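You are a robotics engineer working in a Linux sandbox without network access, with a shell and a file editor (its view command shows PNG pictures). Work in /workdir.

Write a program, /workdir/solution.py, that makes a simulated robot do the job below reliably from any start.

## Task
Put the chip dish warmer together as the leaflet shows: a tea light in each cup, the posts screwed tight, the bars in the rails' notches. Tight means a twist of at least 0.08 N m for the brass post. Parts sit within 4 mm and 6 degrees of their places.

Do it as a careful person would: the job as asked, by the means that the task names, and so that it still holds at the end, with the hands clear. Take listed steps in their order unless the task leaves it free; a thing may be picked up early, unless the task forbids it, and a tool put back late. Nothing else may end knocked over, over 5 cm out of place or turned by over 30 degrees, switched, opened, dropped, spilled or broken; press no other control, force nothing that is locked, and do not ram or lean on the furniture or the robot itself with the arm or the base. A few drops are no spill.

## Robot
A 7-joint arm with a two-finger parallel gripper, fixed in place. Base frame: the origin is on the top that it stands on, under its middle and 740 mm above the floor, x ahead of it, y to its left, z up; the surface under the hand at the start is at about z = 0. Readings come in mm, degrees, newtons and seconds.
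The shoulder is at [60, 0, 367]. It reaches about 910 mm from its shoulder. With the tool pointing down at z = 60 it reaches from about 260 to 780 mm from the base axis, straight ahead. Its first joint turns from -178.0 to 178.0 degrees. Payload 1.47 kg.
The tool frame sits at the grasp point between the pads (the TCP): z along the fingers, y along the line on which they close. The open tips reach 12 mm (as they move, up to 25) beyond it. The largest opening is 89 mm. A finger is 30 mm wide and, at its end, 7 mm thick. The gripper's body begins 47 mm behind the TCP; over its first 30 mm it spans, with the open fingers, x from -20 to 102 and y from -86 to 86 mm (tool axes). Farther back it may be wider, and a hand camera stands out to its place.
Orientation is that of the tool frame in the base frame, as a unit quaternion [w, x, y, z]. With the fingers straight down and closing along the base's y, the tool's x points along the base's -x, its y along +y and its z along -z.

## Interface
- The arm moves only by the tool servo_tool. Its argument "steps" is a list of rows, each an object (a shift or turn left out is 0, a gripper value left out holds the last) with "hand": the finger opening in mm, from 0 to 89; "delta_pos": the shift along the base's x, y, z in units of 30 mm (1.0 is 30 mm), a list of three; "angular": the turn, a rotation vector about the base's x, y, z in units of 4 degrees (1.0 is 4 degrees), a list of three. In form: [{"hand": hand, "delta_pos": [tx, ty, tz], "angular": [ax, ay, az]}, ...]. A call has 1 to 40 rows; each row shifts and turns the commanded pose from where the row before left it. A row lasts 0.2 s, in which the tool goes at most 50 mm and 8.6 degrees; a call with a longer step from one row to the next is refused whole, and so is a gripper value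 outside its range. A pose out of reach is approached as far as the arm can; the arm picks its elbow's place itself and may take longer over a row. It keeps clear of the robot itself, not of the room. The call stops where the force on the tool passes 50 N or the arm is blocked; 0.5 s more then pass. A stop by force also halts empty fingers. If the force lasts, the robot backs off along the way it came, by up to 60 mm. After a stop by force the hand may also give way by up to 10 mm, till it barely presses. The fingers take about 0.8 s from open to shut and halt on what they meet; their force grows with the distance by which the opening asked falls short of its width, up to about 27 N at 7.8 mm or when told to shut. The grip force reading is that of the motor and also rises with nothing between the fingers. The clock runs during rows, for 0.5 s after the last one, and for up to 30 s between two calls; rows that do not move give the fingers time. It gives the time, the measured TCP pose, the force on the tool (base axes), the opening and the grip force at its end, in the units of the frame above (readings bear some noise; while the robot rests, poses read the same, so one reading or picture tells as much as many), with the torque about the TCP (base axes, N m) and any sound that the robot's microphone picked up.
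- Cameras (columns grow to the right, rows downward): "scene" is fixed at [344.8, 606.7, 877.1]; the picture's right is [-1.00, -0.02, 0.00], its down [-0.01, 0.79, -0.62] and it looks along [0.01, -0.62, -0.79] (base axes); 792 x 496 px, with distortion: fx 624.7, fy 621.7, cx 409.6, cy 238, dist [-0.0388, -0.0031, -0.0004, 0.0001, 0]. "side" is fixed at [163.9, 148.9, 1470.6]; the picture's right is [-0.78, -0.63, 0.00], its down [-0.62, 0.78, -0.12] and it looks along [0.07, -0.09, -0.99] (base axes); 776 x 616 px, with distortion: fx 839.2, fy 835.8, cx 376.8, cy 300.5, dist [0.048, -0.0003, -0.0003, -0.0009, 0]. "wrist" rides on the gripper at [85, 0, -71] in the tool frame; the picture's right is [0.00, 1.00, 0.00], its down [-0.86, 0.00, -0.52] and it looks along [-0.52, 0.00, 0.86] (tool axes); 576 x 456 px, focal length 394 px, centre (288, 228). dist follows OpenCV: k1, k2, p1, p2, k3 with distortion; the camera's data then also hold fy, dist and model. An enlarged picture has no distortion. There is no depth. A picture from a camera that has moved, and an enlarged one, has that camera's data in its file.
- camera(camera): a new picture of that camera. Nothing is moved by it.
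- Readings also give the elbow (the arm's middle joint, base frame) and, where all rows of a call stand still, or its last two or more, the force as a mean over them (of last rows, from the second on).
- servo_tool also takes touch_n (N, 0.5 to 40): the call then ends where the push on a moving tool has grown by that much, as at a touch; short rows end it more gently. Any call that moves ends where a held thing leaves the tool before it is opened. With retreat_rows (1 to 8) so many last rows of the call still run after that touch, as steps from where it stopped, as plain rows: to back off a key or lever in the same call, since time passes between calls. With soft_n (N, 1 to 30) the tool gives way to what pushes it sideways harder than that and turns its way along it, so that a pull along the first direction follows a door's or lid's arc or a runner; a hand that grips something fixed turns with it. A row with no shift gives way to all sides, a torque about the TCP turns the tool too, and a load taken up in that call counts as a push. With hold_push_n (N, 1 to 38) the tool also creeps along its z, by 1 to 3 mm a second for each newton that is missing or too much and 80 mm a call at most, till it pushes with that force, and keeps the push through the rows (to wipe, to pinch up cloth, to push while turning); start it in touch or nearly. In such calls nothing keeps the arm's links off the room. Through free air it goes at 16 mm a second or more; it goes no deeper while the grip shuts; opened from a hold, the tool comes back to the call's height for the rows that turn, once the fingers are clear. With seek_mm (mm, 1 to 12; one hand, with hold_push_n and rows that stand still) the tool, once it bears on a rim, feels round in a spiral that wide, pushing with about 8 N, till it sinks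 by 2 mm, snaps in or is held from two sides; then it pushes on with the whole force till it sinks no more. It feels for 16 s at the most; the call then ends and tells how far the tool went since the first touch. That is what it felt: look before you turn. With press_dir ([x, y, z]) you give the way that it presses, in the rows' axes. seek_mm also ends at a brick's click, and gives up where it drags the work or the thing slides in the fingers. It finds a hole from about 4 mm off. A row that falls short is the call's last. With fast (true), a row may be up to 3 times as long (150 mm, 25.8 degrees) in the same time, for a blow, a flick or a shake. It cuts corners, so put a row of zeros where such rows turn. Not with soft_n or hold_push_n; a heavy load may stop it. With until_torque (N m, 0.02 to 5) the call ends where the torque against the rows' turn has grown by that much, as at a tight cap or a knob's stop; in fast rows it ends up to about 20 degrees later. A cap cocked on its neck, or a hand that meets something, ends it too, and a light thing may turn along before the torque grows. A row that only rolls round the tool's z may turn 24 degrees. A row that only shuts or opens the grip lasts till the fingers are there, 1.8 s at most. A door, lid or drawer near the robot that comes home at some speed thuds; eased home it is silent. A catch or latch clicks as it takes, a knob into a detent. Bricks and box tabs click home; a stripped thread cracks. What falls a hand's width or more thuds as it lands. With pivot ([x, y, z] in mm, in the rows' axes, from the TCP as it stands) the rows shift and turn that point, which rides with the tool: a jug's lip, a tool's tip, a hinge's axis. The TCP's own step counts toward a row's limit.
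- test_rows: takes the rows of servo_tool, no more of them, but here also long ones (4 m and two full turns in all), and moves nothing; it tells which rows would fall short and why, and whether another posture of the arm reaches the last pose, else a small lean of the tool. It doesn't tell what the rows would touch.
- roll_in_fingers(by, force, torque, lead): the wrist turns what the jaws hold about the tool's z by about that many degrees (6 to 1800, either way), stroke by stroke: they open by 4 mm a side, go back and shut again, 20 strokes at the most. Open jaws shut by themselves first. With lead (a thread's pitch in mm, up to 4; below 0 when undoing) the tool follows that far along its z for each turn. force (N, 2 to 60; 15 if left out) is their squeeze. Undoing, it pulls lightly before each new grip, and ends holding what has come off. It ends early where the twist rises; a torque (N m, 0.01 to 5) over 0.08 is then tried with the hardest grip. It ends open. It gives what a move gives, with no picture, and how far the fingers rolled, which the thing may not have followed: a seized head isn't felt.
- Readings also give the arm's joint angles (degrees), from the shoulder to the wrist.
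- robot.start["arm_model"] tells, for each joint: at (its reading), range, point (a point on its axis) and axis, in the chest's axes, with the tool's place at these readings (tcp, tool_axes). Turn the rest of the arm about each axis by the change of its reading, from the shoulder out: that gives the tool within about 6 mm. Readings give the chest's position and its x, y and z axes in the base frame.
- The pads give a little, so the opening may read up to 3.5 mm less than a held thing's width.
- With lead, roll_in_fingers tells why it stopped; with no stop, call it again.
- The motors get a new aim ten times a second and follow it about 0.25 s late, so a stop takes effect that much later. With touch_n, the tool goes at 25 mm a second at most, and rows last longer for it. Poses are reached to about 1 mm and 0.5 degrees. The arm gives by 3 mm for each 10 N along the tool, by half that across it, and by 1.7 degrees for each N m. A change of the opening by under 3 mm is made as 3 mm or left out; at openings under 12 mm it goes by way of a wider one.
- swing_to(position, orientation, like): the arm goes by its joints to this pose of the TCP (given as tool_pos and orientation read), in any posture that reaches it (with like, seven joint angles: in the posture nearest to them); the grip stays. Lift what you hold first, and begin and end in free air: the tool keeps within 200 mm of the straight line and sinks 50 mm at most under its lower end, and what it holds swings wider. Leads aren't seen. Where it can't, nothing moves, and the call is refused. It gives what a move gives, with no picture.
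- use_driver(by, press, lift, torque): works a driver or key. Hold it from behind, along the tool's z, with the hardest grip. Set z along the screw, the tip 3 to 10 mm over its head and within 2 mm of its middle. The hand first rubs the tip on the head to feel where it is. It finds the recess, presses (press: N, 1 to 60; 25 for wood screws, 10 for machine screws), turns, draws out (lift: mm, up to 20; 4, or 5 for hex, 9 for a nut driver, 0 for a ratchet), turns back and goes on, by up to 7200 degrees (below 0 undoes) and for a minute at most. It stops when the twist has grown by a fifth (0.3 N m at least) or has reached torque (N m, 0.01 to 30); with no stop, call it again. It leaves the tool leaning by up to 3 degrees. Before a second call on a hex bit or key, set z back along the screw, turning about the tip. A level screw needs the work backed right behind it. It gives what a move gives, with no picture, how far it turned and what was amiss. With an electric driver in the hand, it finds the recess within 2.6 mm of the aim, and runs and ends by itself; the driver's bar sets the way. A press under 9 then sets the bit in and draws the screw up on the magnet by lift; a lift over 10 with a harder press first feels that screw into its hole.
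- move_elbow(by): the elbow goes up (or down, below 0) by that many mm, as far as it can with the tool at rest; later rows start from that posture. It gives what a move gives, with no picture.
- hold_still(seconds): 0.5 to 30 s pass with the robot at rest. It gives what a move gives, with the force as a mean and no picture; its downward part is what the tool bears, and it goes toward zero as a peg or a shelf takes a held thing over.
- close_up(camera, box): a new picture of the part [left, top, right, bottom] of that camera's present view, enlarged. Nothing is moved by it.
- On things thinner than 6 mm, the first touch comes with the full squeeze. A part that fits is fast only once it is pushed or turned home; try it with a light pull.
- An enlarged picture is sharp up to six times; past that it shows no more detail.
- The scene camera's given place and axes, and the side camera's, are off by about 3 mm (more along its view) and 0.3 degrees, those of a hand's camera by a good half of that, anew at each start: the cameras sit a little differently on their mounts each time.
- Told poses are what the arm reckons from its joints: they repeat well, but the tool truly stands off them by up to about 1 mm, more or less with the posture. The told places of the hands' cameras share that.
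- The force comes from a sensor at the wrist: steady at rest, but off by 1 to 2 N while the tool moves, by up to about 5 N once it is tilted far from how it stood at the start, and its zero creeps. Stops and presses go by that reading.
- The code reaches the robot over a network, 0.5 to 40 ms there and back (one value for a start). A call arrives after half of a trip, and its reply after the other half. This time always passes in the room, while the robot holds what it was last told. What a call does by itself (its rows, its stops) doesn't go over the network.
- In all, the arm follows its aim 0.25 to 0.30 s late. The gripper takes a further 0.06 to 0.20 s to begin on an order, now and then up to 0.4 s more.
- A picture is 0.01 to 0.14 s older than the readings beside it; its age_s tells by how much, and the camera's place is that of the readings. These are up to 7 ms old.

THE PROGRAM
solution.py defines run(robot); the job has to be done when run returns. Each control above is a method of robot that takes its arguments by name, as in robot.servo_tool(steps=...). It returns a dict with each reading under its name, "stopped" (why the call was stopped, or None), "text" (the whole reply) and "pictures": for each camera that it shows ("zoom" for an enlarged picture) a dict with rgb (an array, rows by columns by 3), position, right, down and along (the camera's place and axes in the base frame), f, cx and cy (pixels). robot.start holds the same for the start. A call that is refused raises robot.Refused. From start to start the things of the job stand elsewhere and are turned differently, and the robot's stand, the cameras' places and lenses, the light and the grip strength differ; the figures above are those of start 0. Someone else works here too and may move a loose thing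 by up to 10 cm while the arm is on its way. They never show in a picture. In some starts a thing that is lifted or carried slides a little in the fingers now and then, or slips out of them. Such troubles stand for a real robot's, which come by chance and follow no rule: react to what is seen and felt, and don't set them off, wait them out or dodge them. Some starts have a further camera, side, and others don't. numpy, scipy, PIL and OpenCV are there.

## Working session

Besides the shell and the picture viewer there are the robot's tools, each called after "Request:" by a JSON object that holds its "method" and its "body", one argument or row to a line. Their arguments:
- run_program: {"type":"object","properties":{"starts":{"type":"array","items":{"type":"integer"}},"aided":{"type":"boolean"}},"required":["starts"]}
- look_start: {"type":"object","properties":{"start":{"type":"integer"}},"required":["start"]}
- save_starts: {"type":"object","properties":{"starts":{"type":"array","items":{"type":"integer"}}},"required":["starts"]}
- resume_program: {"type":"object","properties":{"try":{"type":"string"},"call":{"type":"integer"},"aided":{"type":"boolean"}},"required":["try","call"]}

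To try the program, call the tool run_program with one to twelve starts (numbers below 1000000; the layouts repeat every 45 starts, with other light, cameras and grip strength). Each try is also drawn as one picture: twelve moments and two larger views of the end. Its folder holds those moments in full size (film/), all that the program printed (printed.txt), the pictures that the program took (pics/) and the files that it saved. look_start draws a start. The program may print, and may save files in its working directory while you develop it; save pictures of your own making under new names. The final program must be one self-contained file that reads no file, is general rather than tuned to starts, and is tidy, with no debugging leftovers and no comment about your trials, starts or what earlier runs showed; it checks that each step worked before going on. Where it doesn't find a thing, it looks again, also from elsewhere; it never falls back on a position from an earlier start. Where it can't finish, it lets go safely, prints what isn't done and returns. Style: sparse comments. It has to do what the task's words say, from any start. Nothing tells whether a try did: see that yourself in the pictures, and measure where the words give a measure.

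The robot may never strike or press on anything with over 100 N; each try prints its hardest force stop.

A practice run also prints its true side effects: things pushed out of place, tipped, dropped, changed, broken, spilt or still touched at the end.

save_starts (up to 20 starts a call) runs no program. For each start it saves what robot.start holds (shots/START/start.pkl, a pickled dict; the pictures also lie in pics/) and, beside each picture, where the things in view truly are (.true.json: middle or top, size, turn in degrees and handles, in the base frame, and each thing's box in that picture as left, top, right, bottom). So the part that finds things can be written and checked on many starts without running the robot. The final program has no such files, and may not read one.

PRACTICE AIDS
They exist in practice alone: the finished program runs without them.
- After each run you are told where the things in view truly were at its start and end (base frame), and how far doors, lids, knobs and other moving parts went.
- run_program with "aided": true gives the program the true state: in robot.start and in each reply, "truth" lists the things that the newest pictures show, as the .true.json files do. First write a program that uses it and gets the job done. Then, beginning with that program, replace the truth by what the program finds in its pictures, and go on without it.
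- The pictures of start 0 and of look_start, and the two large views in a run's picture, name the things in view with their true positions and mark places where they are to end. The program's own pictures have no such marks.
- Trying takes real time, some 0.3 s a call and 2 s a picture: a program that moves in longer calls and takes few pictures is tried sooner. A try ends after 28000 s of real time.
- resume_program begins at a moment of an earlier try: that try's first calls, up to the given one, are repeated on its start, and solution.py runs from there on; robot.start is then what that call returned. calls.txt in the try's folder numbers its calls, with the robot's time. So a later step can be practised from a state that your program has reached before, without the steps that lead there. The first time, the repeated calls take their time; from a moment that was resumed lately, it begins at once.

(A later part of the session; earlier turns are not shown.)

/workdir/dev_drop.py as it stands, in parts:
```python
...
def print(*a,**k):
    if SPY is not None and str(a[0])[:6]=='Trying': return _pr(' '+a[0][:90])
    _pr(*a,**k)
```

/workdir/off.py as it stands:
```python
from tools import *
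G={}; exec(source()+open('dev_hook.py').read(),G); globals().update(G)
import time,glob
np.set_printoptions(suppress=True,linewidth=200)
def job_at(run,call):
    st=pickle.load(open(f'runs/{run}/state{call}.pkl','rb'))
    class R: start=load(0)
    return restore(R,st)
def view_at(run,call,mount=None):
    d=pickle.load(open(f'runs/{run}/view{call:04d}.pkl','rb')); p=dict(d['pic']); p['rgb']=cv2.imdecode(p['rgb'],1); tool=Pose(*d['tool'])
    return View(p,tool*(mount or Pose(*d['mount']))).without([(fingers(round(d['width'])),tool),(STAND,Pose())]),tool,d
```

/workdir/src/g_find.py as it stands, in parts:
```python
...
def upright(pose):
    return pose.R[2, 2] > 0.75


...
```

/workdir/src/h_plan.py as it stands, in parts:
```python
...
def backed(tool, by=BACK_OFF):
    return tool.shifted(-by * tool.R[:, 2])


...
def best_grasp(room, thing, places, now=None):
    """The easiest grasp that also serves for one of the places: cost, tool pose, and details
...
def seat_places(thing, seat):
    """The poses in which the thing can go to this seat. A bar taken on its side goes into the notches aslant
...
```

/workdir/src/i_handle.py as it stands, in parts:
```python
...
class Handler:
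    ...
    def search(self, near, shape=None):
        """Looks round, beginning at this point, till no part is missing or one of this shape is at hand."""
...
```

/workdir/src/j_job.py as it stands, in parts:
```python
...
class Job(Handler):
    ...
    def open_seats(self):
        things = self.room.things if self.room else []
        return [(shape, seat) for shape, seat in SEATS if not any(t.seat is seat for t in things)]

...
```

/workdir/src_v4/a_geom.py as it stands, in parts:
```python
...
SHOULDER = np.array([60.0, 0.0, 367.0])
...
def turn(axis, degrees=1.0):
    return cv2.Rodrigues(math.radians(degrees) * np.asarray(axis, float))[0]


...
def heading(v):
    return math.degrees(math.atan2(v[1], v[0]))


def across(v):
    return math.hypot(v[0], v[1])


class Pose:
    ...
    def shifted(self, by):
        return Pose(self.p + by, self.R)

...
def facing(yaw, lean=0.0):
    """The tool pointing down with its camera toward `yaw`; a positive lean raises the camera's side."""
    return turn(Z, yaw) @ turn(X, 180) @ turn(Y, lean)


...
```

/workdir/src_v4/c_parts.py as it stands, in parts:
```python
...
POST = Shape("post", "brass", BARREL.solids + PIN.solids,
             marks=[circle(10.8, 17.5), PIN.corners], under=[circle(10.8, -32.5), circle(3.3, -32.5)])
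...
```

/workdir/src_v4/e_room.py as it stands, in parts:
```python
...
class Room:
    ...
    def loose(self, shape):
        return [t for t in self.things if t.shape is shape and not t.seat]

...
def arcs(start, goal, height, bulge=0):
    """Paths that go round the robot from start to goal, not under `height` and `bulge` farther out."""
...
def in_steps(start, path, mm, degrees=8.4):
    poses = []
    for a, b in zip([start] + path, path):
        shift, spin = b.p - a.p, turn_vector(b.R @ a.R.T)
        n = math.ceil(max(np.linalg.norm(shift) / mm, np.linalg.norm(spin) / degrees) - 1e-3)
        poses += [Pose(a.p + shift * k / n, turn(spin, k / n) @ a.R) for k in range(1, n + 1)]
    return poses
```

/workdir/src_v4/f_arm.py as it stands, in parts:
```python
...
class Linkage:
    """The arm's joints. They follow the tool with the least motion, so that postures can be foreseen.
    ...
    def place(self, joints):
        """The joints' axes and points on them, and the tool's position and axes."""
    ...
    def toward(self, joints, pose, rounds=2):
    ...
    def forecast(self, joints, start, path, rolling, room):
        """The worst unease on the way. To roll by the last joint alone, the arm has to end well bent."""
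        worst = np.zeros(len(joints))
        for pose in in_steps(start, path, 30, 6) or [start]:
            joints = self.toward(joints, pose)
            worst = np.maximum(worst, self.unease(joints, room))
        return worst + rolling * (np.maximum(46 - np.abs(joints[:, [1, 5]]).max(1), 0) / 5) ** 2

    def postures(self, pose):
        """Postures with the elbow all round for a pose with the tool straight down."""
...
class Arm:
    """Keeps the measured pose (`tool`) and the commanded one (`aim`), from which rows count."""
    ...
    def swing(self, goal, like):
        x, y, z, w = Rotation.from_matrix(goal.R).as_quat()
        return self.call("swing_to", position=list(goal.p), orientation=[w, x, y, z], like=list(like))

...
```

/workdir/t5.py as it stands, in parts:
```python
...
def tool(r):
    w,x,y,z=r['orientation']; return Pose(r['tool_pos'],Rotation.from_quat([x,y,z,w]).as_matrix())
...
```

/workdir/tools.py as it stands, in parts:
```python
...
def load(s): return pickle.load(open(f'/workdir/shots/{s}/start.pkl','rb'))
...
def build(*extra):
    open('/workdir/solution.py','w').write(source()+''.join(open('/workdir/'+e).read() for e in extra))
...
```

```bash
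cd /workdir && sed -n '/-- #24[0-9]/,/-- #3[0-2]/p' runs/059_start200/log.txt | grep -v REFUSED | sed 's/-> \[[^]]*\] off \([0-9]*\)\.0 0s/off \1/' | uniq | awk '/SWING False/{k=$1; if(k!=p) print; p=k; next} {print}' | cut -c1-200; echo; grep -n -B6 -A8 "Trying again: the bar\|no way" runs/059_start181/log.txt | grep -v "REFUSED\|plate \[" | cut -c1-200
```

```text
-- #244 t=502 set down
  #246 refit post  s0.44 f0.95 pin 0.62
  #248 SWING True [-32.  50. 118. 142. -59.  58.  43.] -> [-21.  68. 121. 138. -53.  92.  48.] off 3.0 1s w89
  #250 refit post  s0.45 f0.90 s0.43 f0.95 pin 0.62
  #252 picked post at [159. 430.  21.] lean -30 twist -6 w 21.3 Fz -1.7
  #254 load post shift [ 0.2 -0.1  0. ] [-0.  -0.2 -0. ]  w 21.3 s0.39 f0.96
  #256 above 0.9 F [-0.3 -0.3 -0.9] J [  50.   65.   54.  132. -108.  106.  167.]
-- #257 t=525 set down
  #258 SWING False [ 25.  45. 104. 136. -81. 117. 145.] off 225 w37
  #259 SWING True [ 25.  45. 104. 136. -81. 117. 145.] -> [-21.  68. 121. 137. -53.  92.  48.] off 2.0 3s w37
  #261 SWING False [ -9.  63. 111. 125. -56.  90.  46.] off 232 w44
  #263 refit post  s0.48 f0.93 
  #268 picked post at [157. 400.  43.] lean -0 twist -1 w 21.7 Fz -1.9
  #269 SWING False [ -9.  62. 111. 125. -56.  90.  45.] off 170 w22
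  #270 MISPREDICT [ -9.  62. 111. 125. -56.  90.  45.] -> [-121.   15.  145.  176.  -27.   19.   20.] foreseen [-83.  79.  89. 170. -88.  79.  55.]
  #271 SWING False [-118.   56.  158.  158.  -18.   77.   22.] off 231 w22
  #273 load post shift [-0.3  0.1 -0. ] [ 0. -0. -0.]  w 21.7 s0.52 f0.96
  #273 plate [-0.5 -0.3 -0. ] -0.0 s0.47 f0.99
  #275 above 7.6 F [-1.5 -1.2 -1.8] J [-113.    4.  141.  176.  -17.    7.   13.]
  #276 servo_tool stopped: stopped in row 3: the arm was blocked (arm near the robot's body); the commanded pose is now the measured one [-0.8, -0.1, -1.7]
  #278 SWING False [-120.   54.  158.  157.  -18.   75.   20.] off 232 w21
  #280 SWING False [-119.   56.  158.  158.  -18.   77.   21.] off 231 w21
  #282 load post shift [-2.1 -0.  -1. ] [ 0.1 -6.1  0. ]  w 21.3 s0.42 f0.94
  #282 plate [-0.2 -0.1 -0. ] 0.03 s0.47 f0.99
  #284 above 2.1 F [-1.3  0.2 -5.3] J [-135.   -6.  148.  169.  -88.   -5.   70.]
  #305 MISPREDICT [-89. -24. 109. 165. -94. -21. 173.] -> [-117.  -14.  144.  154. -147.  -11.  -61.] foreseen [-135.  -13.  178.  152. -196.  -11.    2.]
  #334 screwed True -190:0.01 240:-0.02!J-68 6:0.03 6:0.03 6:0.03 6:-0.01 6:0.01 6:0.03 6:0.03 6:0.03 -106:0.01 240:0.00!J124 6:0.01 6:0.03 6:0.05 6:0.01 6:0.02 6:0.01 6:0.06 6:0.02 -293:0.01 240:-0.0
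  #336 seated post True 0.42 f0.82 [-0.8 -1.   0.7] [-0.1  0.2 -0. ] 
-- #336 t=682 insert
  #338 SWING True [ -46.  -48.   51.  141. -144.  -72.  106.] -> [-107.   69.  121.  137.  -53.   93.   48.] off 1.0 6s w37
  #340 refit rail  s0.43 f0.66 
  #342 picked rail at [323. -50.  18.] lean 0 twist -79 w 22.0 Fz -2.1
  #344 load rail shift [-0.3  0.  -0. ] [-0.  -0.3 -0. ]  w 22.0 s0.40 f0.90
  #344 plate [-0.2 -0.6 -0. ] 0.34 s0.62 f0.98
  #349 above 1.0 F [-0.5  0.  -2. ] J [-41.  71.  82. 142. -85.  70. -11.]
  #351 seated rail True 0.48 f0.96 [ 1.  -0.2  0.6] [0.1 0.1 0. ] 
-- #351 t=714 insert
  #353 refit rail  s0.44 f0.65 
  #355 picked rail at [387. -50.  18.] lean -0 twist -81 w 22.0 Fz -2.2
  #357 load rail shift [-0.2 -0.  -0.1] [-0.  -0.2  0.1]  w 22.0 s0.42 f0.85
  #357 plate [-1.  -0.1  0. ] 0.01 s0.70 f1.00
  #359 above 0.9 F [-0.8 -0.1 -2.2] J [-49.  67.  86. 161. -86.  67.   1.]
  #361 seated rail True 0.48 f0.96 [ 0.2 -0.4  0.5] [-0.  -0.2  0.2] 
-- #361 t=739 insert
  #363 SWING True [-54.  70. 131. 148. -46.  92.  -8.] -> [ 46. -55. -58. 139. -44.  81.  39.] off 3.0 5s w37
  #365 refit bar  s0.49 f0.95 
  #367 picked bar at [ 205. -193.   14.] lean 7 twist 43 w 10.1 Fz -2.5
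  #369 load bar shift [0.2 0.1 0.1] [-0.  -0.   0.1]  w 10.1 s0.30 f0.98
  #369 plate [0.6 0.4 0. ] -0.03 s0.43 f0.99
  #373 above 1.2 F [-0.7  0.1 -2.1] J [125. -78. -92. 161. -98.  77.  87.]
  #375 seated bar True 0.31 f0.98 [-0.7 -0.3  0.2] [-0.2 -0.6 -0.2] 
-- #375 t=765 insert
  #377 refit bar  s0.51 f0.98 
  #379 picked bar at [205.  35.  18.] lean -20 twist -14 w 10.1 Fz -2.0
  #381 load bar shift [0.5 0.2 0. ] [ 0.  -0.1  0.1]  w 10.1 s0.43 f0.99
  #381 plate [-0.5  0.5  0. ] -0.08 s0.65 f0.97
  #383 above 7.7 F [-0.9 -0.1 -2. ] J [146. -78. -95. 135. -65.  83.  77.]
  #384 servo_tool stopped: stopped in row 3: it sank and bears again, or is held from two sides; the commanded pose is now the measured o [-1.0, -0.1, -1.8]
  #386 seated bar True 0.27 f0.98 [-0.4 -1.3  0.3] [ 0.2 -0.5  0.2] 
-- #386 t=783 insert
  #388 refit bar  s0.49 f0.98 
  #390 picked bar at [205. -77.  18.] lean -20 twist 27 w 10.1 Fz -2.2
  #392 load bar shift [-0.2 -0.   0.1] [-0.  -0.1 -0. ]  w 10.1 s0.32 f0.99
  #392 plate [ 0.1 -1.  -0. ] -0.16 s0.62 f0.97
  #394 above 0.7 F [-1.  -0.1 -2. ] J [126. -80. -94. 141. -68.  87.  64.]
  #396 seated bar True 0.28 f0.98 [-0.5 -0.3  0.1] [ 0.2 -0.3  0. ] 
-- #396 t=800 insert
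  #398 refit bar  s0.45 f0.98 
  #400 picked bar at [205. -21.  18.] lean -20 twist 8 w 10.1 Fz -2.1
  #402 load bar shift [ 0.3 -0.   0. ] [-0.  -0.3  0. ]  w 10.1 s0.49 f0.99
  #402 plate [-0.2  1.1  0. ] 0.09 s0.62 f0.96
  #407 above 1.0 F [-1.  -0.3 -1.5] J [156. -74. -98. 131. -63.  76.  79.]
  #409 seated bar True 0.34 f0.97 [-0.4 -0.8 -0.1] [ 0.4 -0.3  0.6] 
-- #409 t=820 insert
  #411 plate [ 0.6 -0.9  0. ] 0.15 s0.33 f0.99
  #411 seated bar True 0.38 f0.98 [-0.3 -0.1  0.5] [ 2.2 -0.3 -0.2] 
  #411 seated bar True 0.30 f0.98 [ 0.2 -0.5 -0.4] [-1.1 -0.1 -0.6] 
  #411 seated bar True 0.42 f0.94 [-0.3  0.6  0.2] [ 2.  -0.3 -0.3] 
  #411 seated bar True 0.29 f0.99 [ 0.2 -0.1  0.7] [ 3.2 -0.5  0.2] 
All assembled.
{'camera': [76.0, 0.0, 79.0], 'servo_tool': [323.0, 788.0, 1129.0], 'swing_to': [13.0, 37.0, 33.0]} cpu 56

1-  #9 SWING True [  1. -49. -31. 154. -27.  68.  24.] -> [-12. -58. -58. 139. -47.  84.  42.] off 3.0 2s w89
3-  #12 SWING False [-20. -65. -56. 150. -63.  69.  46.] -> [-20. -65. -56. 150. -63.  69.  46.] off 59.0 0s w89
4-  #13 SWING True [-20. -65. -56. 150. -63.  69.  46.] -> [-88. -26. -20. 142. -10.  63.   9.] off 2.0 2s w89
6-  stock 16
7--- #15 t=22 survey
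8-  #17 SWING True [-94. -39. -15. 154. -12.  54.  10.] -> [ 14. -58. -58. 139. -46.  84.  42.] off 3.0 3s w89
10-  #26 dragged ((-108.0, -56.0, 0), array([ 247.13594833, -262.19595126,   24.00183051]))
--
163-  #371 picked bar at [  23. -266.   18.] lean 0 twist 52 w 10.1 Fz -1.5
164-  #373 load bar shift [ 0.2  0.2 -0. ] [ 0.  -0.   0.1]  w 10.1 s0.28 f0.99
166-  #378 above 1.2 F [ 0.1 -0.2 -1.4] J [ 28. -54. -89. 166. -79.  55.  46.]
167-  #380 seated bar True 0.23 f0.99 [ 1.1  0.2 -0.3] [1.  0.5 0.1] 
168--- #380 t=768 insert
169:Trying again: the bar is not where it was.
170-  #385 SWING True [-31. -62. -55. 143. -46.  87. -15.] -> [-21. -70. -59. 137. -54.  94.  49.] off 0.0 2s w32
172-  #390 SWING False [-26. -80. -49. 155. -59.  86.  48.] -> [-26. -80. -49. 155. -59.  86.  48.] off 48.0 0s w89
174-  #390 SWING False [-26. -80. -49. 155. -59.  86.  48.] -> [-26. -80. -49. 155. -59.  86.  48.] off 57.0 0s w89
175-  #391 SWING True [-26. -80. -49. 155. -59.  86.  48.] -> [-92. -26. -20. 142. -10.  63.   8.] off 2.0 3s w89
177-  stock 16
178--- #395 t=789 recover
179-  #397 SWING True [-38. -40.   2. 154.   2.  61.  -2.] -> [-11. -58. -58. 139. -47.  84.  42.] off 3.0 2s w89
180-  #399 refit bar  s0.52 f0.97 
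181-  #401 picked bar at [  63. -227.   18.] lean -10 twist 44 w 10.1 Fz -1.5
--
184-  #408 above 0.8 F [ 0.  -0.2 -1.5] J [ 47. -43. -90. 160. -60.  53.  48.]
185-  #410 seated bar True 0.26 f0.99 [ 1.7 -0.5  0.4] [ 0.4  0.2 -0.1] 
186--- #410 t=814 insert
187-  #412 refit bar  s0.47 f0.98 
188-  #418 refit bar  s0.35 f0.90 
189:Trying again: no way to take the bar.
190-  #423 SWING True [-32. -42. -69. 135. -56.  53.  39.] -> [-16. -72. -59. 137. -55.  96.  50.] off 2.0 2s w89
191-  #427 SWING True [-25. -80. -56. 150. -70.  85.  51.] -> [   0.   44. -128.  140.   35.   73.  -31.] off 1.0 4s w89
193-  stock 16
194--- #431 t=852 recover
195-  #433 refit bar  s0.47 f0.97 
196-  #435 refit bar  s0.48 f0.97 
197-  #437 picked bar at [ -40. -323.   18.] lean -0 twist 60 w 10.1 Fz -1.3
```

```bash
cd /workdir && cat > t45.py <<'EOF'
from off import *
from builtins import print
import re
L=Linkage(load(0))
def dev(a,b):
    q=a+np.linspace(0,1,25)[:,None]*(b-a); _,pts,p,R=L.place(q)
    d=p[-1]-p[0]; t=np.clip((p-p[0])@d/max(d@d,1e-6),0,1)
    return np.linalg.norm(p-p[0]-t[:,None]*d,axis=1).max(), min(p[0,2],p[-1,2])-p[:,2].min(), p[0], p[-1]
if __name__=='__main__':
    rows=[]
    for f in glob.glob('runs/05[679]*/log.txt'):
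        for l in open(f):
            m=re.search(r'SWING True \[(.*?)\] -> \[(.*?)\] off \S+ (\d+)s',l)
            if m:
                a,b=(np.array(x.split(),float) for x in m.groups()[:2]); d=dev(a,b)
                rows.append((d[0],d[1],int(m[3]),a,b))
    print(len(rows),np.percentile([r[0] for r in rows],[50,75,90,97,100]).round(),np.percentile([r[1] for r in rows],[50,75,90,97,100]).round())
    for r in sorted(rows,key=lambda r:-r[0])[:8]: print(round(r[0]),round(r[1]),r[2],r[3],r[4])
    a=np.array([-9,62,111,125,-56,90,45.])
    for bearing in (60,30,0):
        hub = Pose(SHOULDER + turn(Z, bearing) @ (340, 0, -50), facing(bearing))
        for q in L.postures(hub)[[2,5,18,19,20,21+1,21+19]]:
            d=dev(a,q); print(bearing,q.round(),round(d[0]),round(d[1]),d[2].round())
EOF
python3 t45.py
```

```text
386 [ 63. 144. 176. 206. 272.] [  2. 118. 153. 171. 214.]
272 0 6 [ 108.  -43.  -55.  139.  127.  -61. -121.] [ 95. -48. -55. 140. -39.  76.  34.]
256 214 4 [-84.  68. 127. 153. -62.  71.  47.] [ 65. -28. -25. 142. -13.  63.  11.]
244 71 6 [ -46.  -48.   51.  141. -144.  -72.  106.] [-107.   69.  121.  137.  -53.   93.   48.]
238 0 6 [ -75.   33.   81.  104.  133.  -57. -141.] [-126.   53.  123.  139.  -43.   80.   38.]
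236 0 5 [ -74.   33.   80.  104.  134.  -56. -142.] [-126.   53.  123.  139.  -43.   80.   38.]
228 214 4 [117.  41. -58.  80.  17. 108. -32.] [-29.  61. 121. 138. -49.  87.  43.]
218 13 4 [ 22.  51.  77.  84. -28. 111.  41.] [161. -72. -59. 137. -55.  96.  50.]
217 15 3 [ 21.  52.  77.  84. -28. 111.  42.] [161. -72. -59. 137. -55.  96.  50.]
60 [-18. -61.  59. 138.  49.  87. -44.] 110 61 [156. 400. 314.]
60 [  8. -36.  45. 141.  27.  69. -24.] 128 98 [156. 400. 314.]
60 [138. -61. -59. 138. -49.  87.  44.] 131 126 [156. 400. 314.]
60 [145. -70. -59. 137. -54.  94.  49.] 163 115 [156. 400. 314.]
60 [150. -78. -58. 136. -58. 102.  53.] 201 104 [156. 400. 314.]
60 [ 156.   70. -121.  137.   54.   94.  -49.] 398 232 [156. 400. 314.]
60 [-35.  70. 121. 137. -54.  94.  49.] 5 0 [156. 400. 314.]
30 [-48. -61.  59. 138.  49.  87. -44.] 102 61 [156. 400. 314.]
30 [-22. -36.  45. 141.  27.  69. -24.] 115 98 [156. 400. 314.]
30 [108. -61. -59. 138. -49.  87.  44.] 128 126 [156. 400. 314.]
30 [114. -70. -59. 137. -54.  94.  49.] 157 115 [156. 400. 314.]
30 [120. -78. -58. 136. -58. 102.  53.] 196 104 [156. 400. 314.]
30 [ 126.   70. -121.  137.   54.   94.  -49.] 393 232 [156. 400. 314.]
30 [-66.  70. 121. 137. -54.  94.  49.] 32 0 [156. 400. 314.]
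0 [-78. -61.  59. 138.  49.  87. -44.] 71 61 [156. 400. 314.]
0 [-52. -36.  45. 141.  27.  69. -24.] 100 98 [156. 400. 314.]
0 [ 78. -61. -59. 138. -49.  87.  44.] 130 126 [156. 400. 314.]
0 [ 84. -70. -59. 137. -54.  94.  49.] 161 115 [156. 400. 314.]
0 [ 90. -78. -58. 136. -58. 102.  53.] 197 104 [156. 400. 314.]
0 [  96.   70. -121.  137.   54.   94.  -49.] 357 232 [156. 400. 314.]
0 [-96.  70. 121. 137. -54.  94.  49.] 82 0 [156. 400. 314.]
```

```bash
cd /workdir && cat > dev_sw.py <<'EOF'

def run(robot):
    arm=Arm(robot); L=arm.linkage; np.set_printoptions(suppress=True,linewidth=200)
    def hub(b,z=-50,r=340): return Pose(SHOULDER + turn(Z, b) @ (r, 0, z), facing(b))
    def post(h,a,fam): return L.postures(h)[(a+100)//10+21*fam]
    def home(b,a):
        h=hub(b); q=post(h,a,1)
        if arm.swing(h,q) and np.abs(arm.joints-q).max()<10: return True
        for b2,a2,f in ((0,70,1),(0,20,0),(0,70,0),(0,70,1),(-30,70,1)):
            arm.swing(hub(b2),post(hub(b2),a2,f))
            if arm.swing(h,q) and np.abs(arm.joints-q).max()<10: return True
        return False
    for b0,a0 in ((75,80),(30,80),(0,80)):
        for b in (45,15,-15):
            row=[]
            for a in (0,30,60,70,80,90):
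                if np.abs(arm.joints-post(hub(b0),a0,1)).max()>10 and not home(b0,a0): row.append('?'); continue
                q=post(hub(b),a,0); ok=arm.swing(hub(b),q)
                row.append(('Y' if np.abs(arm.joints-q).max()<10 else 'y') if ok else '-')
            print(b0,post(hub(b0),a0,1).round(),'->',b,row)
EOF
python3 -c "from tools import *; build('dev_sw.py')"
```

```text
(no output)
```

Request:
{"method": "run_program", "body": {
  "starts": [200],
  "aided": true
}}

```text
start 200: the program ran to its end; ended at 472 s after 108 calls; force stops 0; side effects: none; picture: runs/060_start200/film.png
truly, at the start (base frame, mm): candle cup middle [415.0, 570.0, 17.0], turned -97.0 degrees; tea light middle [282.0, 567.0, 20.0], turned 153.0 degrees; candle cup middle [355.0, 490.0, 17.0], turned -90.0 degrees; tea light middle [235.0, 472.0, 20.0], turned -137.0 degrees; candle cup middle [380.0, 241.0, 17.0], turned 61.0 degrees; tea light middle [270.0, 410.0, 20.0], turned -90.0 degrees; notched rail middle [387.0, -50.0, 18.0], turned -90.0 degrees; notched rail middle [323.0, -50.0, 18.0], turned -90.0 degrees; grid bar middle [205.0, 35.0, 18.0], turned -90.0 degrees; grid bar middle [205.0, -21.0, 18.0], turned -90.0 degrees; grid bar middle [205.0, -77.0, 18.0], turned -90.0 degrees; grid bar middle [205.0, -192.0, 15.0], turned 80.0 degrees; brass post middle [175.0, 643.0, 12.0], turned 18.0 degrees; brass post middle [90.0, 403.0, 11.0], turned 164.0 degrees; brass post middle [107.0, 442.0, 16.0], turned -141.0 degrees; brass post middle [152.0, 508.0, 21.0], turned -175.0 degrees
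truly, at the end (base frame, mm): candle cup middle [415.0, 570.0, 17.0], turned -97.0 degrees; tea light middle [282.0, 567.0, 20.0], turned 153.0 degrees; candle cup middle [355.0, 490.0, 17.0], turned -90.0 degrees; tea light middle [235.0, 472.0, 20.0], turned -137.0 degrees; candle cup middle [380.0, 241.0, 17.0], turned 61.0 degrees; tea light middle [270.0, 410.0, 20.0], turned -90.0 degrees; notched rail middle [387.0, -50.0, 18.0], turned -90.0 degrees; notched rail middle [323.0, -50.0, 18.0], turned -90.0 degrees; grid bar middle [205.0, 35.0, 18.0], turned -90.0 degrees; grid bar middle [205.0, -21.0, 18.0], turned -90.0 degrees; grid bar middle [205.0, -77.0, 18.0], turned -90.0 degrees; grid bar middle [205.0, -192.0, 15.0], turned 80.0 degrees; brass post middle [175.0, 643.0, 12.0], turned 18.0 degrees; brass post middle [90.0, 403.0, 11.0], turned 164.0 degrees; brass post middle [107.0, 442.0, 16.0], turned -141.0 degrees; brass post middle [152.0, 508.0, 21.0], turned -175.0 degrees
75 [-27.  61. 121. 138. -49.  87.  44.] -> 45 ['Y', 'Y', 'Y', 'Y', 'Y', 'Y']
75 [-27.  61. 121. 138. -49.  87.  44.] -> 15 ['Y', 'Y', 'Y', 'Y', 'Y', 'Y']
75 [-27.  61. 121. 138. -49.  87.  44.] -> -15 ['Y', 'Y', 'Y', 'Y', 'Y', 'Y']
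30 [-72.  61. 121. 138. -49.  87.  44.] -> 45 ['Y', 'Y', 'Y', 'Y', 'Y', 'Y']
30 [-72.  61. 121. 138. -49.  87.  44.] -> 15 ['Y', 'Y', 'Y', 'Y', 'Y', 'Y']
30 [-72.  61. 121. 138. -49.  87.  44.] -> -15 ['Y', 'Y', 'Y', 'Y', 'Y', 'Y']
0 [-102.   61.  121.  138.  -49.   87.   44.] -> 45 ['Y', 'Y', 'Y', 'Y', 'Y', 'Y']
0 [-102.   61.  121.  138.  -49.   87.   44.] -> 15 ['Y', 'Y', 'Y', 'Y', 'Y', 'Y']
0 [-102.   61.  121.  138.  -49.   87.   44.] -> -15 ['Y', 'Y', 'Y', 'Y', 'Y', 'Y']
```

```bash
cd /workdir && cat > dev_sw.py <<'EOF'

def run(robot):
    arm=Arm(robot); L=arm.linkage; np.set_printoptions(suppress=True,linewidth=200)
    def hub(b,z=-50,r=340): return Pose(SHOULDER + turn(Z, b) @ (r, 0, z), facing(b))
    def post(h,a,fam): return L.postures(h)[(a+100)//10+21*fam]
    def fk(q): _,_,p,R=L.place(np.array([q],float)); return Pose(p[0],R[0])
    def home(q):
        h=fk(q)
        if np.abs(arm.joints-q).max()<10: return True
        if arm.swing(h,q) and np.abs(arm.joints-q).max()<10: return True
        for b2,a2,f in ((30,70,1),(0,20,0),(0,70,0),(0,70,1),(-30,70,1)):
            arm.swing(hub(b2),post(hub(b2),a2,f))
            if arm.swing(h,q) and np.abs(arm.joints-q).max()<10: return True
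        return False
    for q0 in ([-9,62,111,125,-56,90,45],[-118,56,158,158,-18,77,22],list(post(hub(75),90,1))):
        for b in (70,40):
            row=[]
            for a in (0,30,50,60,70,80,90):
                if not home(q0): row.append('?'); continue
                q=post(hub(b),a,0); ok=arm.swing(hub(b),q)
                row.append(('Y' if np.abs(arm.joints-q).max()<10 else 'y') if ok else '-')
            print(np.round(q0),fk(q0).p.round(),'->',b,row)
EOF
python3 -c "from tools import *; build('dev_sw.py')"
```

```text
(no output)
```

Request:
{"method": "run_program", "body": {
  "starts": [200],
  "aided": true
}}

```text
start 200: the program ran to its end; ended at 384 s after 84 calls; force stops 0; side effects: none; picture: runs/061_start200/film.png
truly, at the start (base frame, mm): candle cup middle [415.0, 570.0, 17.0], turned -97.0 degrees; tea light middle [282.0, 567.0, 20.0], turned 153.0 degrees; candle cup middle [355.0, 490.0, 17.0], turned -90.0 degrees; tea light middle [235.0, 472.0, 20.0], turned -137.0 degrees; candle cup middle [380.0, 241.0, 17.0], turned 61.0 degrees; tea light middle [270.0, 410.0, 20.0], turned -90.0 degrees; notched rail middle [387.0, -50.0, 18.0], turned -90.0 degrees; notched rail middle [323.0, -50.0, 18.0], turned -90.0 degrees; grid bar middle [205.0, 35.0, 18.0], turned -90.0 degrees; grid bar middle [205.0, -21.0, 18.0], turned -90.0 degrees; grid bar middle [205.0, -77.0, 18.0], turned -90.0 degrees; grid bar middle [205.0, -192.0, 15.0], turned 80.0 degrees; brass post middle [175.0, 643.0, 12.0], turned 18.0 degrees; brass post middle [90.0, 403.0, 11.0], turned 164.0 degrees; brass post middle [107.0, 442.0, 16.0], turned -141.0 degrees; brass post middle [152.0, 508.0, 21.0], turned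 -175.0 degrees
truly, at the end (base frame, mm): candle cup middle [415.0, 570.0, 17.0], turned -97.0 degrees; tea light middle [282.0, 567.0, 20.0], turned 153.0 degrees; candle cup middle [355.0, 490.0, 17.0], turned -90.0 degrees; tea light middle [235.0, 472.0, 20.0], turned -137.0 degrees; candle cup middle [380.0, 241.0, 17.0], turned 61.0 degrees; tea light middle [270.0, 410.0, 20.0], turned -90.0 degrees; notched rail middle [387.0, -50.0, 18.0], turned -90.0 degrees; notched rail middle [323.0, -50.0, 18.0], turned -90.0 degrees; grid bar middle [205.0, 35.0, 18.0], turned -90.0 degrees; grid bar middle [205.0, -21.0, 18.0], turned -90.0 degrees; grid bar middle [205.0, -77.0, 18.0], turned -90.0 degrees; grid bar middle [205.0, -192.0, 15.0], turned 80.0 degrees; brass post middle [175.0, 643.0, 12.0], turned 18.0 degrees; brass post middle [90.0, 403.0, 11.0], turned 164.0 degrees; brass post middle [107.0, 442.0, 16.0], turned -141.0 degrees; brass post middle [152.0, 508.0, 21.0], turned -175.0 degrees
[ -9  62 111 125 -56  90  45] [156. 400. 314.] -> 70 ['Y', 'Y', 'Y', 'Y', 'Y', 'Y', 'Y']
[ -9  62 111 125 -56  90  45] [156. 400. 314.] -> 40 ['Y', 'Y', 'Y', 'Y', 'Y', 'Y', 'Y']
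[-118   56  158  158  -18   77   22] [246. 129. 316.] -> 70 ['Y', 'Y', 'Y', 'Y', 'Y', 'Y', 'Y']
[-118   56  158  158  -18   77   22] [246. 129. 316.] -> 40 ['Y', 'Y', 'Y', 'Y', 'Y', 'Y', 'Y']
[-20.  70. 121. 137. -54.  94.  49.] [148. 329. 317.] -> 70 ['Y', 'Y', 'Y', 'Y', 'Y', 'Y', 'Y']
[-20.  70. 121. 137. -54.  94.  49.] [148. 329. 317.] -> 40 ['Y', 'Y', 'Y', 'Y', 'Y', 'Y', 'Y']
```

```bash
cd /workdir && python3 - <<'EOF'
from t45 import *
def tilt(a,b):
    q=a+np.linspace(0,1,25)[:,None]*(b-a); _,pts,p,R=L.place(q); return np.degrees(np.arccos(-R[:,2,2])).max()
import collections
for f in sorted(glob.glob('runs/04[2-9]*/log.txt')+glob.glob('runs/05*/log.txt')):
    held=False; ref=collections.Counter()
    for l in open(f):
        if ' picked ' in l: held=True
        if l.startswith('--') or ' above ' in l or 'Trying' in l: held=False if not ' above ' in l else held
        m=re.search(r'#(\d+) SWING (\w+) \[(.*?)\] -> \[(.*?)\] off (\S+) (\d+)s w(\d+)',l)
        if m and held:
            a,b=(np.array(x.split(),float) for x in m.groups()[2:4])
            if m[2]=='True': d=dev(a,b); print(f.split('/')[1],m[1],a,b,'dev',round(d[0]),'sink',round(d[1]),'tilt',round(tilt(a,b)),m[6]+'s','w'+m[7])
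            else: ref[m[1]]+=1
    if ref: print(f.split('/')[1],'refused',dict(ref))
EOF
```

```text
042_start110 128 [ -30.   46.   97.  144. -120.   11.   70.] [-36.  52. 124. 140. -42.  79.  37.] dev 68 sink 5 tilt 55 2s w22
042_start110 277 [  8. -55.  21. 158.  17.  76. -20.] [109. -56. -58. 139. -45.  83.  40.] dev 70 sink 0 tilt 6 3s w22
042_start110 refused {'276': 1}
042_start56 184 [-24. -55.  21. 158.  18.  76. -22.] [ 83. -64. -59. 138. -50.  89.  45.] dev 83 sink 0 tilt 8 3s w22
042_start56 refused {'183': 2}
042_start59 188 [-25. -55.  23. 157.  19.  76. -21.] [ 83. -64. -59. 138. -50.  89.  45.] dev 85 sink 0 tilt 8 3s w22
042_start59 224 [117. -43. -43. 155. -61. 110. 147.] [ 95. -57. -58. 139. -45.  83.  41.] dev 21 sink 19 tilt 55 3s w21
042_start59 refused {'187': 2}
042_start75 36 [-158.   62.  135.  150.  -39.   84.   42.] [-147.   52.  124.  139.  -42.   79.   37.] dev 1 sink 0 tilt 1 1s w46
042_start75 191 [-25. -54.  22. 157.  18.  76. -21.] [ 83. -64. -59. 138. -50.  89.  45.] dev 84 sink 0 tilt 8 3s w22
042_start75 refused {'35': 1, '190': 1}
045_start75 267 [ 81. -76. -80. 158. -48.  30. -35.] [ 78. -34. -42. 142. -24.  67.  22.] dev 26 sink 2 tilt 55 2s w21
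046_start23 268 [172. -68. -66. 126. -58.  95.  49.] [ 82. -64. -59. 138. -50.  89.  45.] dev 78 sink 0 tilt 0 2s w22
046_start77 56 [ 31.  28. -52.  92.  31.  96.   5.] [  63.   60. -121.  138.   48.   86.  -43.] dev 67 sink 64 tilt 27 2s w45
046_start98 275 [ -2.  66. 109. 119. -60.  93.  48.] [116. -71. -59. 137. -54.  95.  49.] dev 169 sink 111 tilt 67 6s w22
046_start98 refused {'274': 2}
049_start26 193 [ 38. -84. -64. 169. -20.  59. -62.] [ 42. -30. -34. 142. -18.  65.  16.] dev 36 sink 9 tilt 51 2s w21
049_start98 refused {'281': 6, '283': 6, '293': 6, '295': 6}
053_start98 refused {'280': 16, '282': 16}
056_start130 238 [ 73. -79. -68. 156. -21.  70. -71.] [ 55. -29. -30. 142. -16.  64.  14.] dev 28 sink 0 tilt 47 2s w22
056_start146 162 [106. -33. -37. 153. -62.  97. 140.] [ 95. -57. -58. 139. -46.  83.  41.] dev 8 sink 8 tilt 55 3s w22
057_start136 105 [-25.  46.  76.  86. -45. 109.  32.] [ 55. -57. -58. 139. -46.  84.  41.] dev 170 sink 3 tilt 53 4s w38
057_start143 refused {'276': 16, '278': 16}
057_start155 434 [ 45. -64. -37. 154. -23. 103.  31.] [108. -34. -42. 142. -24.  67.  21.] dev 55 sink 0 tilt 20 2s w10
057_start155 refused {'287': 16, '289': 16}
057_start158 277 [171. -68. -66. 126. -58.  95.  48.] [ 82. -64. -59. 138. -50.  89.  45.] dev 76 sink 0 tilt 0 2s w22
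057_start173 310 [ 33. -46.  37. 161. -22.  63. 103.] [ 45. -26. -16. 142.  -8.  63.   7.] dev 21 sink 0 tilt 45 3s w22
057_start173 refused {'309': 4}
058_start130 360 [ 17. -66. -73. 132. -25.  82.  95.] [ 50. -59. -59. 138. -47.  85.  42.] dev 8 sink 5 tilt 36 2s w22
058_start146 189 [106. -33. -37. 153. -62.  97. 141.] [ 95. -57. -58. 139. -46.  83.  41.] dev 8 sink 8 tilt 55 3s w22
059_start188 270 [ -2.  66. 109. 119. -60.  93.  48.] [ 99. -48. -55. 140. -39.  76.  34.] dev 146 sink 144 tilt 56 5s w22
059_start188 refused {'269': 6}
059_start200 refused {'269': 16, '271': 16, '278': 16, '280': 16}
059_start203 260 [170. -67. -66. 127. -58.  94.  48.] [ 83. -64. -59. 138. -50.  89.  45.] dev 74 sink 0 tilt 1 2s w22
```

```bash
cd /workdir && ls runs/057_start143/state*.pkl runs/057_start155/state*.pkl | tr '\n' ' ' | sed 's/runs\///g'; grep -n "SWING\|picked\|REFUSED" runs/057_start143/log.txt | grep -v "REFUSED\|False" | sed -n '/#2[5-8]/p' | cut -c1-170; grep -n "SWING\|picked\|above" runs/057_start155/log.txt | grep -v "REFUSED\|False" | sed -n '/#2[6-9]/p' | cut -c1-170
cat > t46.py <<'EOF'
from off import *
from builtins import print
run,call=sys.argv[1],int(sys.argv[2]) if False else 0
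EOF
cat > t46.py <<'EOF'
import sys
from off import *
from builtins import print
job=job_at(sys.argv[1],int(sys.argv[2])); room=job.room; L=job.arm.linkage
thing=[t for t in room.loose(POST) if upright(t.pose)][0]; seat=[s for sh,s in job.open_seats() if sh is POST][0]
places=seat_places(thing,room.plate.pose*seat.shifted(3.8*Z))
_,tool,(w,op,release)=best_grasp(room,thing,places)
print(thing.pose.p.round(),release.p.round(),'bearings',heading(tool.p-SHOULDER),heading(release.p-SHOULDER),'r',across(release.p-SHOULDER))
goal=backed(tool); onward=[tool]+arcs(tool,release,release.p[2]+45)[0]; way=heading(goal.p-SHOULDER); out=[]
for bearing in (way, np.clip(way - 30, -75, 75)):
    hub = Pose(SHOULDER + turn(Z, bearing) @ (340, 0, -50), facing(bearing)); ps=L.postures(hub)
    path=arcs(hub, goal, goal.p[2] + 40)[0]
    c=L.forecast(ps,hub,path+onward,True,room); c1=L.forecast(ps,hub,path+[tool],False,room)
    q=ps
    for pose in in_steps(hub,path+[tool],30,6): q=L.toward(q,pose)
    q1=q
    for pose in in_steps(tool,onward,30,6): q=L.toward(q,pose)
    out+=[(c[i],round(bearing),ps[i].round(),c1[i].round(1),q1[i].round(),q[i].round()) for i in range(len(ps))]
for o in sorted(out,key=first)[:22]: print(round(o[0],1),*o[1:])
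EOF
python3 t46.py 059_start200 257
```

```text
057_start143/state11.pkl 057_start143/state110.pkl 057_start143/state121.pkl 057_start143/state149.pkl 057_start143/state163.pkl 057_start143/state176.pkl 057_start143/state206.pkl 057_start143/state219.pkl 057_start143/state251.pkl 057_start143/state264.pkl 057_start143/state296.pkl 057_start143/state323.pkl 057_start143/state336.pkl 057_start143/state349.pkl 057_start143/state364.pkl 057_start143/state37.pkl 057_start143/state378.pkl 057_start143/state387.pkl 057_start143/state403.pkl 057_start143/state49.pkl 057_start143/state62.pkl 057_start143/state72.pkl 057_start143/state85.pkl 057_start143/state98.pkl 057_start155/state101.pkl 057_start155/state11.pkl 057_start155/state114.pkl 057_start155/state125.pkl 057_start155/state138.pkl 057_start155/state169.pkl 057_start155/state184.pkl 057_start155/state216.pkl 057_start155/state227.pkl 057_start155/state252.pkl 057_start155/state263.pkl 057_start155/state276.pkl 057_start155/state300.pkl 057_start155/state305.pkl 057_start155/state336.pkl 057_start155/state348.pkl 057_start155/state362.pkl 057_start155/state375.pkl 057_start155/state38.pkl 057_start155/state387.pkl 057_start155/state402.pkl 057_start155/state415.pkl 057_start155/state428.pkl 057_start155/state440.pkl 057_start155/state53.pkl 057_start155/state62.pkl 057_start155/state75.pkl 057_start155/state88.pkl 8:  #25 SWING True [103. -66. -44. 157. -49.  71.  40.] -> [ 93. -30. -33. 142. -18.  65.  16.] off 4.0 1s w89
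113:  #255 SWING True [  1.  57. 108. 130. -68.  66.  46.] -> [-17.  52. 124. 140. -42.  79.  37.] off 1.0 1s w89
115:  #259 picked post at [ 38. 550.  11.] lean -30 twist 21 w 21.7 Fz -1.6
136:  #266 SWING True [ -6.  32. 124. 149. -85.  88. 131.] -> [-17.  72. 121. 137. -55.  96.  50.] off 2.0 3s w37
150:  #275 picked post at [156. 429.  43.] lean 0 twist -3 w 22.0 Fz -1.5
125:  #262 above -0.2 F [-0.5  0.   0.1] J [ 10.  56.  59. 134. -95.  42.  69.]
128:  #267 SWING True [-32.  49. 119. 142. -58.  57.  42.] -> [-21.  68. 121. 138. -53.  92.  47.] off 2.0 2s w89
130:  #271 picked post at [159. 430.  21.] lean -30 twist -5 w 21.6 Fz -1.2
132:  #275 above -0.2 F [0.4 0.5 1. ] J [  50.   65.   54.  131. -108.  105.  167.]
150:  #278 SWING True [ 25.  44. 103. 136. -81. 117. 145.] -> [-21.  67. 121. 137. -53.  92.  47.] off 3.0 3s w37
168:  #286 picked post at [156. 401.  43.] lean -0 twist -2 w 21.2 Fz -1.3
238:  #295 SWING True [-118.   56.  158.  158.  -19.   77.   20.] -> [-65.  52. 124. 140. -42.  79.  38.] off 0.0 2s w21
240:  #299 above 0.7 F [-0.4 -0.3  0.5] J [-19.  53.  60. 127. -70.  47.  47.]
[157. 400.  43.] [248. 127.  77.] bearings 76.37745737664032 34.02287048393455 r 227.2172926950398
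8.7 46 [ 142.   70. -121.  137.   54.   94.  -49.] 8.1 [156.  81. -77. 133.  92.  75. -51.] [148.  76. -79. 169.  98.  74. -55.]
10.0 76 [ 167.   78. -122.  136.   58.  102.  -53.] 9.7 [157.  88. -80. 133.  95.  81. -51.] [149.  83. -78. 169. 100.  81. -54.]
12.4 46 [ 148.   61. -121.  138.   49.   87.  -44.] 10.3 [152.  69. -72. 133.  85.  63. -51.] [145.  61. -80. 168.  93.  60. -56.]
12.9 46 [ 137.   78. -122.  136.   58.  102.  -53.] 11.0 [158.  92. -81. 133.  98.  85. -51.] [151.  87. -78. 169. 102.  85. -53.]
17.7 76 [ 172.   70. -121.  137.   54.   94.  -49.] 17.7 [154.  77. -76. 133.  90.  71. -52.] [147.  71. -79. 169.  96.  69. -56.]
18.3 46 [ 155.   52. -123.  139.   42.   79.  -37.] 11.9 [146.  55. -64. 133.  77.  49. -49.] [140.  41. -80. 168.  86.  40. -56.]
26.7 46 [-44.  78. 122. 136. -58. 102.  53.] 2.8 [ -3.  84.  78. 133. -93.  77.  54.] [-80.  78.  79. 169. -99.  76.  54.]
27.3 76 [-19.  70. 121. 137. -54.  94.  49.] 0.3 [ -2.  76.  75. 133. -90.  70.  54.] [-79.  70.  79. 168. -96.  68.  55.]
28.0 76 [-14.  78. 122. 136. -58. 102.  53.] 5.4 [ -4.  87.  80. 133. -95.  81.  54.] [ -81.   83.   78.  169. -100.   80.   53.]
28.1 46 [-49.  70. 121. 137. -54.  94.  49.] 0.0 [ -1.  73.  74. 133. -88.  67.  54.] [-78.  66.  80. 168. -95.  64.  55.]
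29.1 76 [166. -78. -58. 136. -58. 102.  53.] 29.1 [ 176.  -87. -100.  133.  -95.   81.   54.] [  99.  -83. -102.  169. -100.   80.   53.]
29.2 46 [136. -78. -58. 136. -58. 102.  53.] 29.2 [ 177.  -84. -102.  133.  -93.   77.   54.] [ 100.  -78. -101.  169.  -99.   76.   54.]
30.9 76 [-25.  61. 121. 138. -49.  87.  44.] 0.0 [  3.  64.  70. 133. -83.  58.  54.] [-75.  54.  80. 168. -91.  53.  56.]
32.2 76 [ 178.   61. -121.  138.   49.   87.  -44.] 32.2 [150.  64. -70. 133.  83.  59. -51.] [144.  56. -80. 168.  92.  54. -57.]
32.4 46 [-55.  61. 121. 138. -49.  87.  44.] 0.0 [  4.  60.  68. 133. -80.  55.  53.] [-74.  49.  80. 168. -89.  48.  56.]
32.8 76 [161. -70. -59. 137. -54.  94.  49.] 32.8 [ 178.  -76. -105.  133.  -90.   70.   54.] [ 101.  -70. -100.  168.  -96.   68.   55.]
36.6 46 [131. -70. -59. 137. -54.  94.  49.] 36.6 [ 179.  -73. -106.  133.  -88.   67.   54.] [ 102.  -66. -100.  168.  -95.   64.   55.]
48.9 76 [-33.  52. 123. 139. -42.  79.  37.] 0.0 [ 10.  50.  61. 134. -72.  44.  50.] [-69.  30.  79. 169. -81.  29.  54.]
50.7 76 [155. -61. -59. 138. -49.  87.  44.] 50.7 [ 183.  -64. -110.  133.  -83.   58.   54.] [ 105.  -54. -100.  168.  -91.   53.   56.]
58.2 46 [125. -61. -59. 138. -49.  87.  44.] 58.2 [ 184.  -60. -112.  133.  -80.   55.   53.] [ 106.  -49. -100.  168.  -89.   48.   56.]
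61.0 46 [-63.  52. 123. 139. -42.  79.  37.] 0.0 [ 13.  46.  58. 134. -70.  41.  49.] [-66.  23.  78. 169. -77.  23.  51.]
66.4 46 [ 164.   43. -128.  140.   34.   73.  -31.] 8.7 [135.  41. -52. 135.  64.  35. -43.] [131.   9. -79. 172.  59.  11. -41.]
```

```bash
cd /workdir && cat mock.py
```

```text
import sys,time
from tools import *
G={}; exec(source(),G); globals().update(G)
import t11
np.set_printoptions(suppress=True,linewidth=200)
LOG=[]; U=[]
class MArm(Arm):
    def __init__(s):
        Arm.__init__(s,type('R',(),dict(start=load(0),Refused=KeyError))); s.rows_n=0
    def follow(s,path,step=49.,hand=None,wait=0,rest=0,**o):
        s.rows_n+=len(in_steps(s.aim,path,step))+wait+rest+2.5
        q=s.joints[None]; L=s.linkage
        for p in in_steps(s.aim,path,25,4.3):
            q=L.toward(q,p); m=np.minimum(q-L.low,L.high-q)[0]
            if np.delete(m,3).min()<3: LOG.append(f' LIMIT{q[0].round()}'); break
        s.joints=q[0]
        if path: s.aim=s.tool=path[-1]
        if hand is not None: s.width=s.job.load.width if hand==0 else hand
    def call(s,c,**k):
        if c=='swing_to': w,x,y,z=k['orientation']; s.aim=s.tool=Pose(k['position'],Rotation.from_quat([x,y,z,w]).as_matrix()); LOG.append('LOADSWING' if s.job.load else 'UNWIND'); LOG.append(f"[{np.abs(k['like']-s.joints).max():.0f}]"); s.joints=np.array(k['like']); return True
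    def picture(s): return ()
    def view(s): return None
    def settle(s): U.append(s.linkage.unease(s.joints[None],s.job.room)[0])
class MJob(Job):
    def __init__(s,room): s.arm=MArm(); s.arm.job=s; s.room=room; s.load=s.grasp=None; s.robot=s.arm.robot
    def survey(s): s.picture_of(s.room.board((-280,90,0)))
    def look(s): pass
    def refit(s,t,v): pass
    def refit_load(s,v): s.load.thing.pose=s.arm.tool*s.load.held
    def aim_at(s,sh,p): return p
    def verify(s,sh,seat,v):
        t=min(s.room.loose(sh),key=lambda t:across(t.pose.p-s.room.plate.pose(seat.p))); t.seat=seat; t.pose=s.room.plate.pose*seat; return True
    def screw(s): LOG.append(f"E{np.abs(s.arm.joints[[1,5]]).max():.0f}"); return True
    def inspect(s): s.picture_of(s.room.plate.pose.p,280)
    def recover(s): raise KeyError('recover')
    def lower(s,place,h,tolerance=0): s.arm.follow([place*s.load.held.inv()]); s.arm.settle(); return 0
    def let_go(s,o): LOG.append(f'>l{math.degrees(math.asin(s.arm.tool.R[2,0])):.0f},t{twist_of(s.arm.tool):.0f},o{o-s.load.width}'); Job.let_go(s,o)
    def pick(s,t,*a):
        r=Job.pick(s,t,*a); LOG.append(f' {t.shape.name[:3]}'+(f'(l{math.degrees(math.asin(s.arm.tool.R[2,0])):.0f},t{twist_of(s.arm.tool):.0f})')); return r
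    def slide(s,t,places):
        c,tool,shift=best_slide(s.room,t,places); LOG.append(f' NUDGE({t.shape.name},{c:.0f})')
        if tool is None: raise KeyError('noslide')
        s.travel(backed(tool),0,[tool]); t.pose=t.pose.shifted(.6*shift)
    def slide_plate(s):
        room=s.room; goal,bl=plate_shift(room)
        if goal is None: return
        for t in bl: s.relocate(t,resting_places(room,t,away_from=goal))
        for stud in ((-STUD_X,-STUD_Y,0),(STUD_X,-STUD_Y,0)):
            way=heading(goal(stud)-room.plate.pose(stud))
            tool=min((Pose(room.plate.pose(stud)+26.7*Z,facing(way+side)) for side in (90,-90)),key=strain)
            s.travel(backed(tool),28,[tool]); LOG.append(f' drag({across(goal(stud)-room.plate.pose(stud)):.0f},t{twist_of(tool):.0f},c{room.clearance([tool,Pose((*goal(stud)[:2],tool.p[2]),tool.R)],28,[room.plate]):.0f})')
        room.move_plate(goal); LOG.append(' SLIDE')
def room_of(s):
    room=Room(t11.plate_of(s)); room.plate.pose=Pose(room.plate.pose.p,room.plate.pose.R); room.board=Pose(room.board.p,room.board.R)
    for t in t11.room_of(s).things: room.things.append(Thing({x.name:x for x in COUNTS}[t.shape.name],Pose(t.pose.p,t.pose.R)))
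    p=load(s)['pictures']['scene']; v=View(p,camera_of(p))
    for t in room.loose(POST):
        if upright(t.pose): continue
        def sc(q):
            a=fit(POST,q,[v],(1.5,1.5,.5,.5,.5,1),reach=2); return a[0]*filled(POST,a[1],[v])[0]
        t.pose=max((t.pose,t.pose.turned(Z,180)),key=sc)
    return room
if __name__=='__main__':
  for s in map(int,sys.argv[1:]):
    LOG.clear(); U.clear(); t=time.time(); job=MJob(room_of(s)); job.search=lambda *a: None
    try: job.assemble(); res='ok'
    except (KeyError,Setback) as e: res='FAIL '+str(e)
    print(s,res,len(job.room.things),f'{time.time()-t:.0f}s rows {job.arm.rows_n*.2:.0f}s picks {sum(x[0]==" " for x in LOG)} unwinds {LOG.count("UNWIND")}+{LOG.count("LOADSWING")} nudges {sum("NUDGE" in x for x in LOG)} limits {sum("LIMIT" in x for x in LOG)} U {np.sort(U)[-3:].round(1)} {[x for x in LOG if x[0]==chr(69)]}',''.join(LOG) if len(sys.argv)<6 or res!='ok' else '',flush=True)
```

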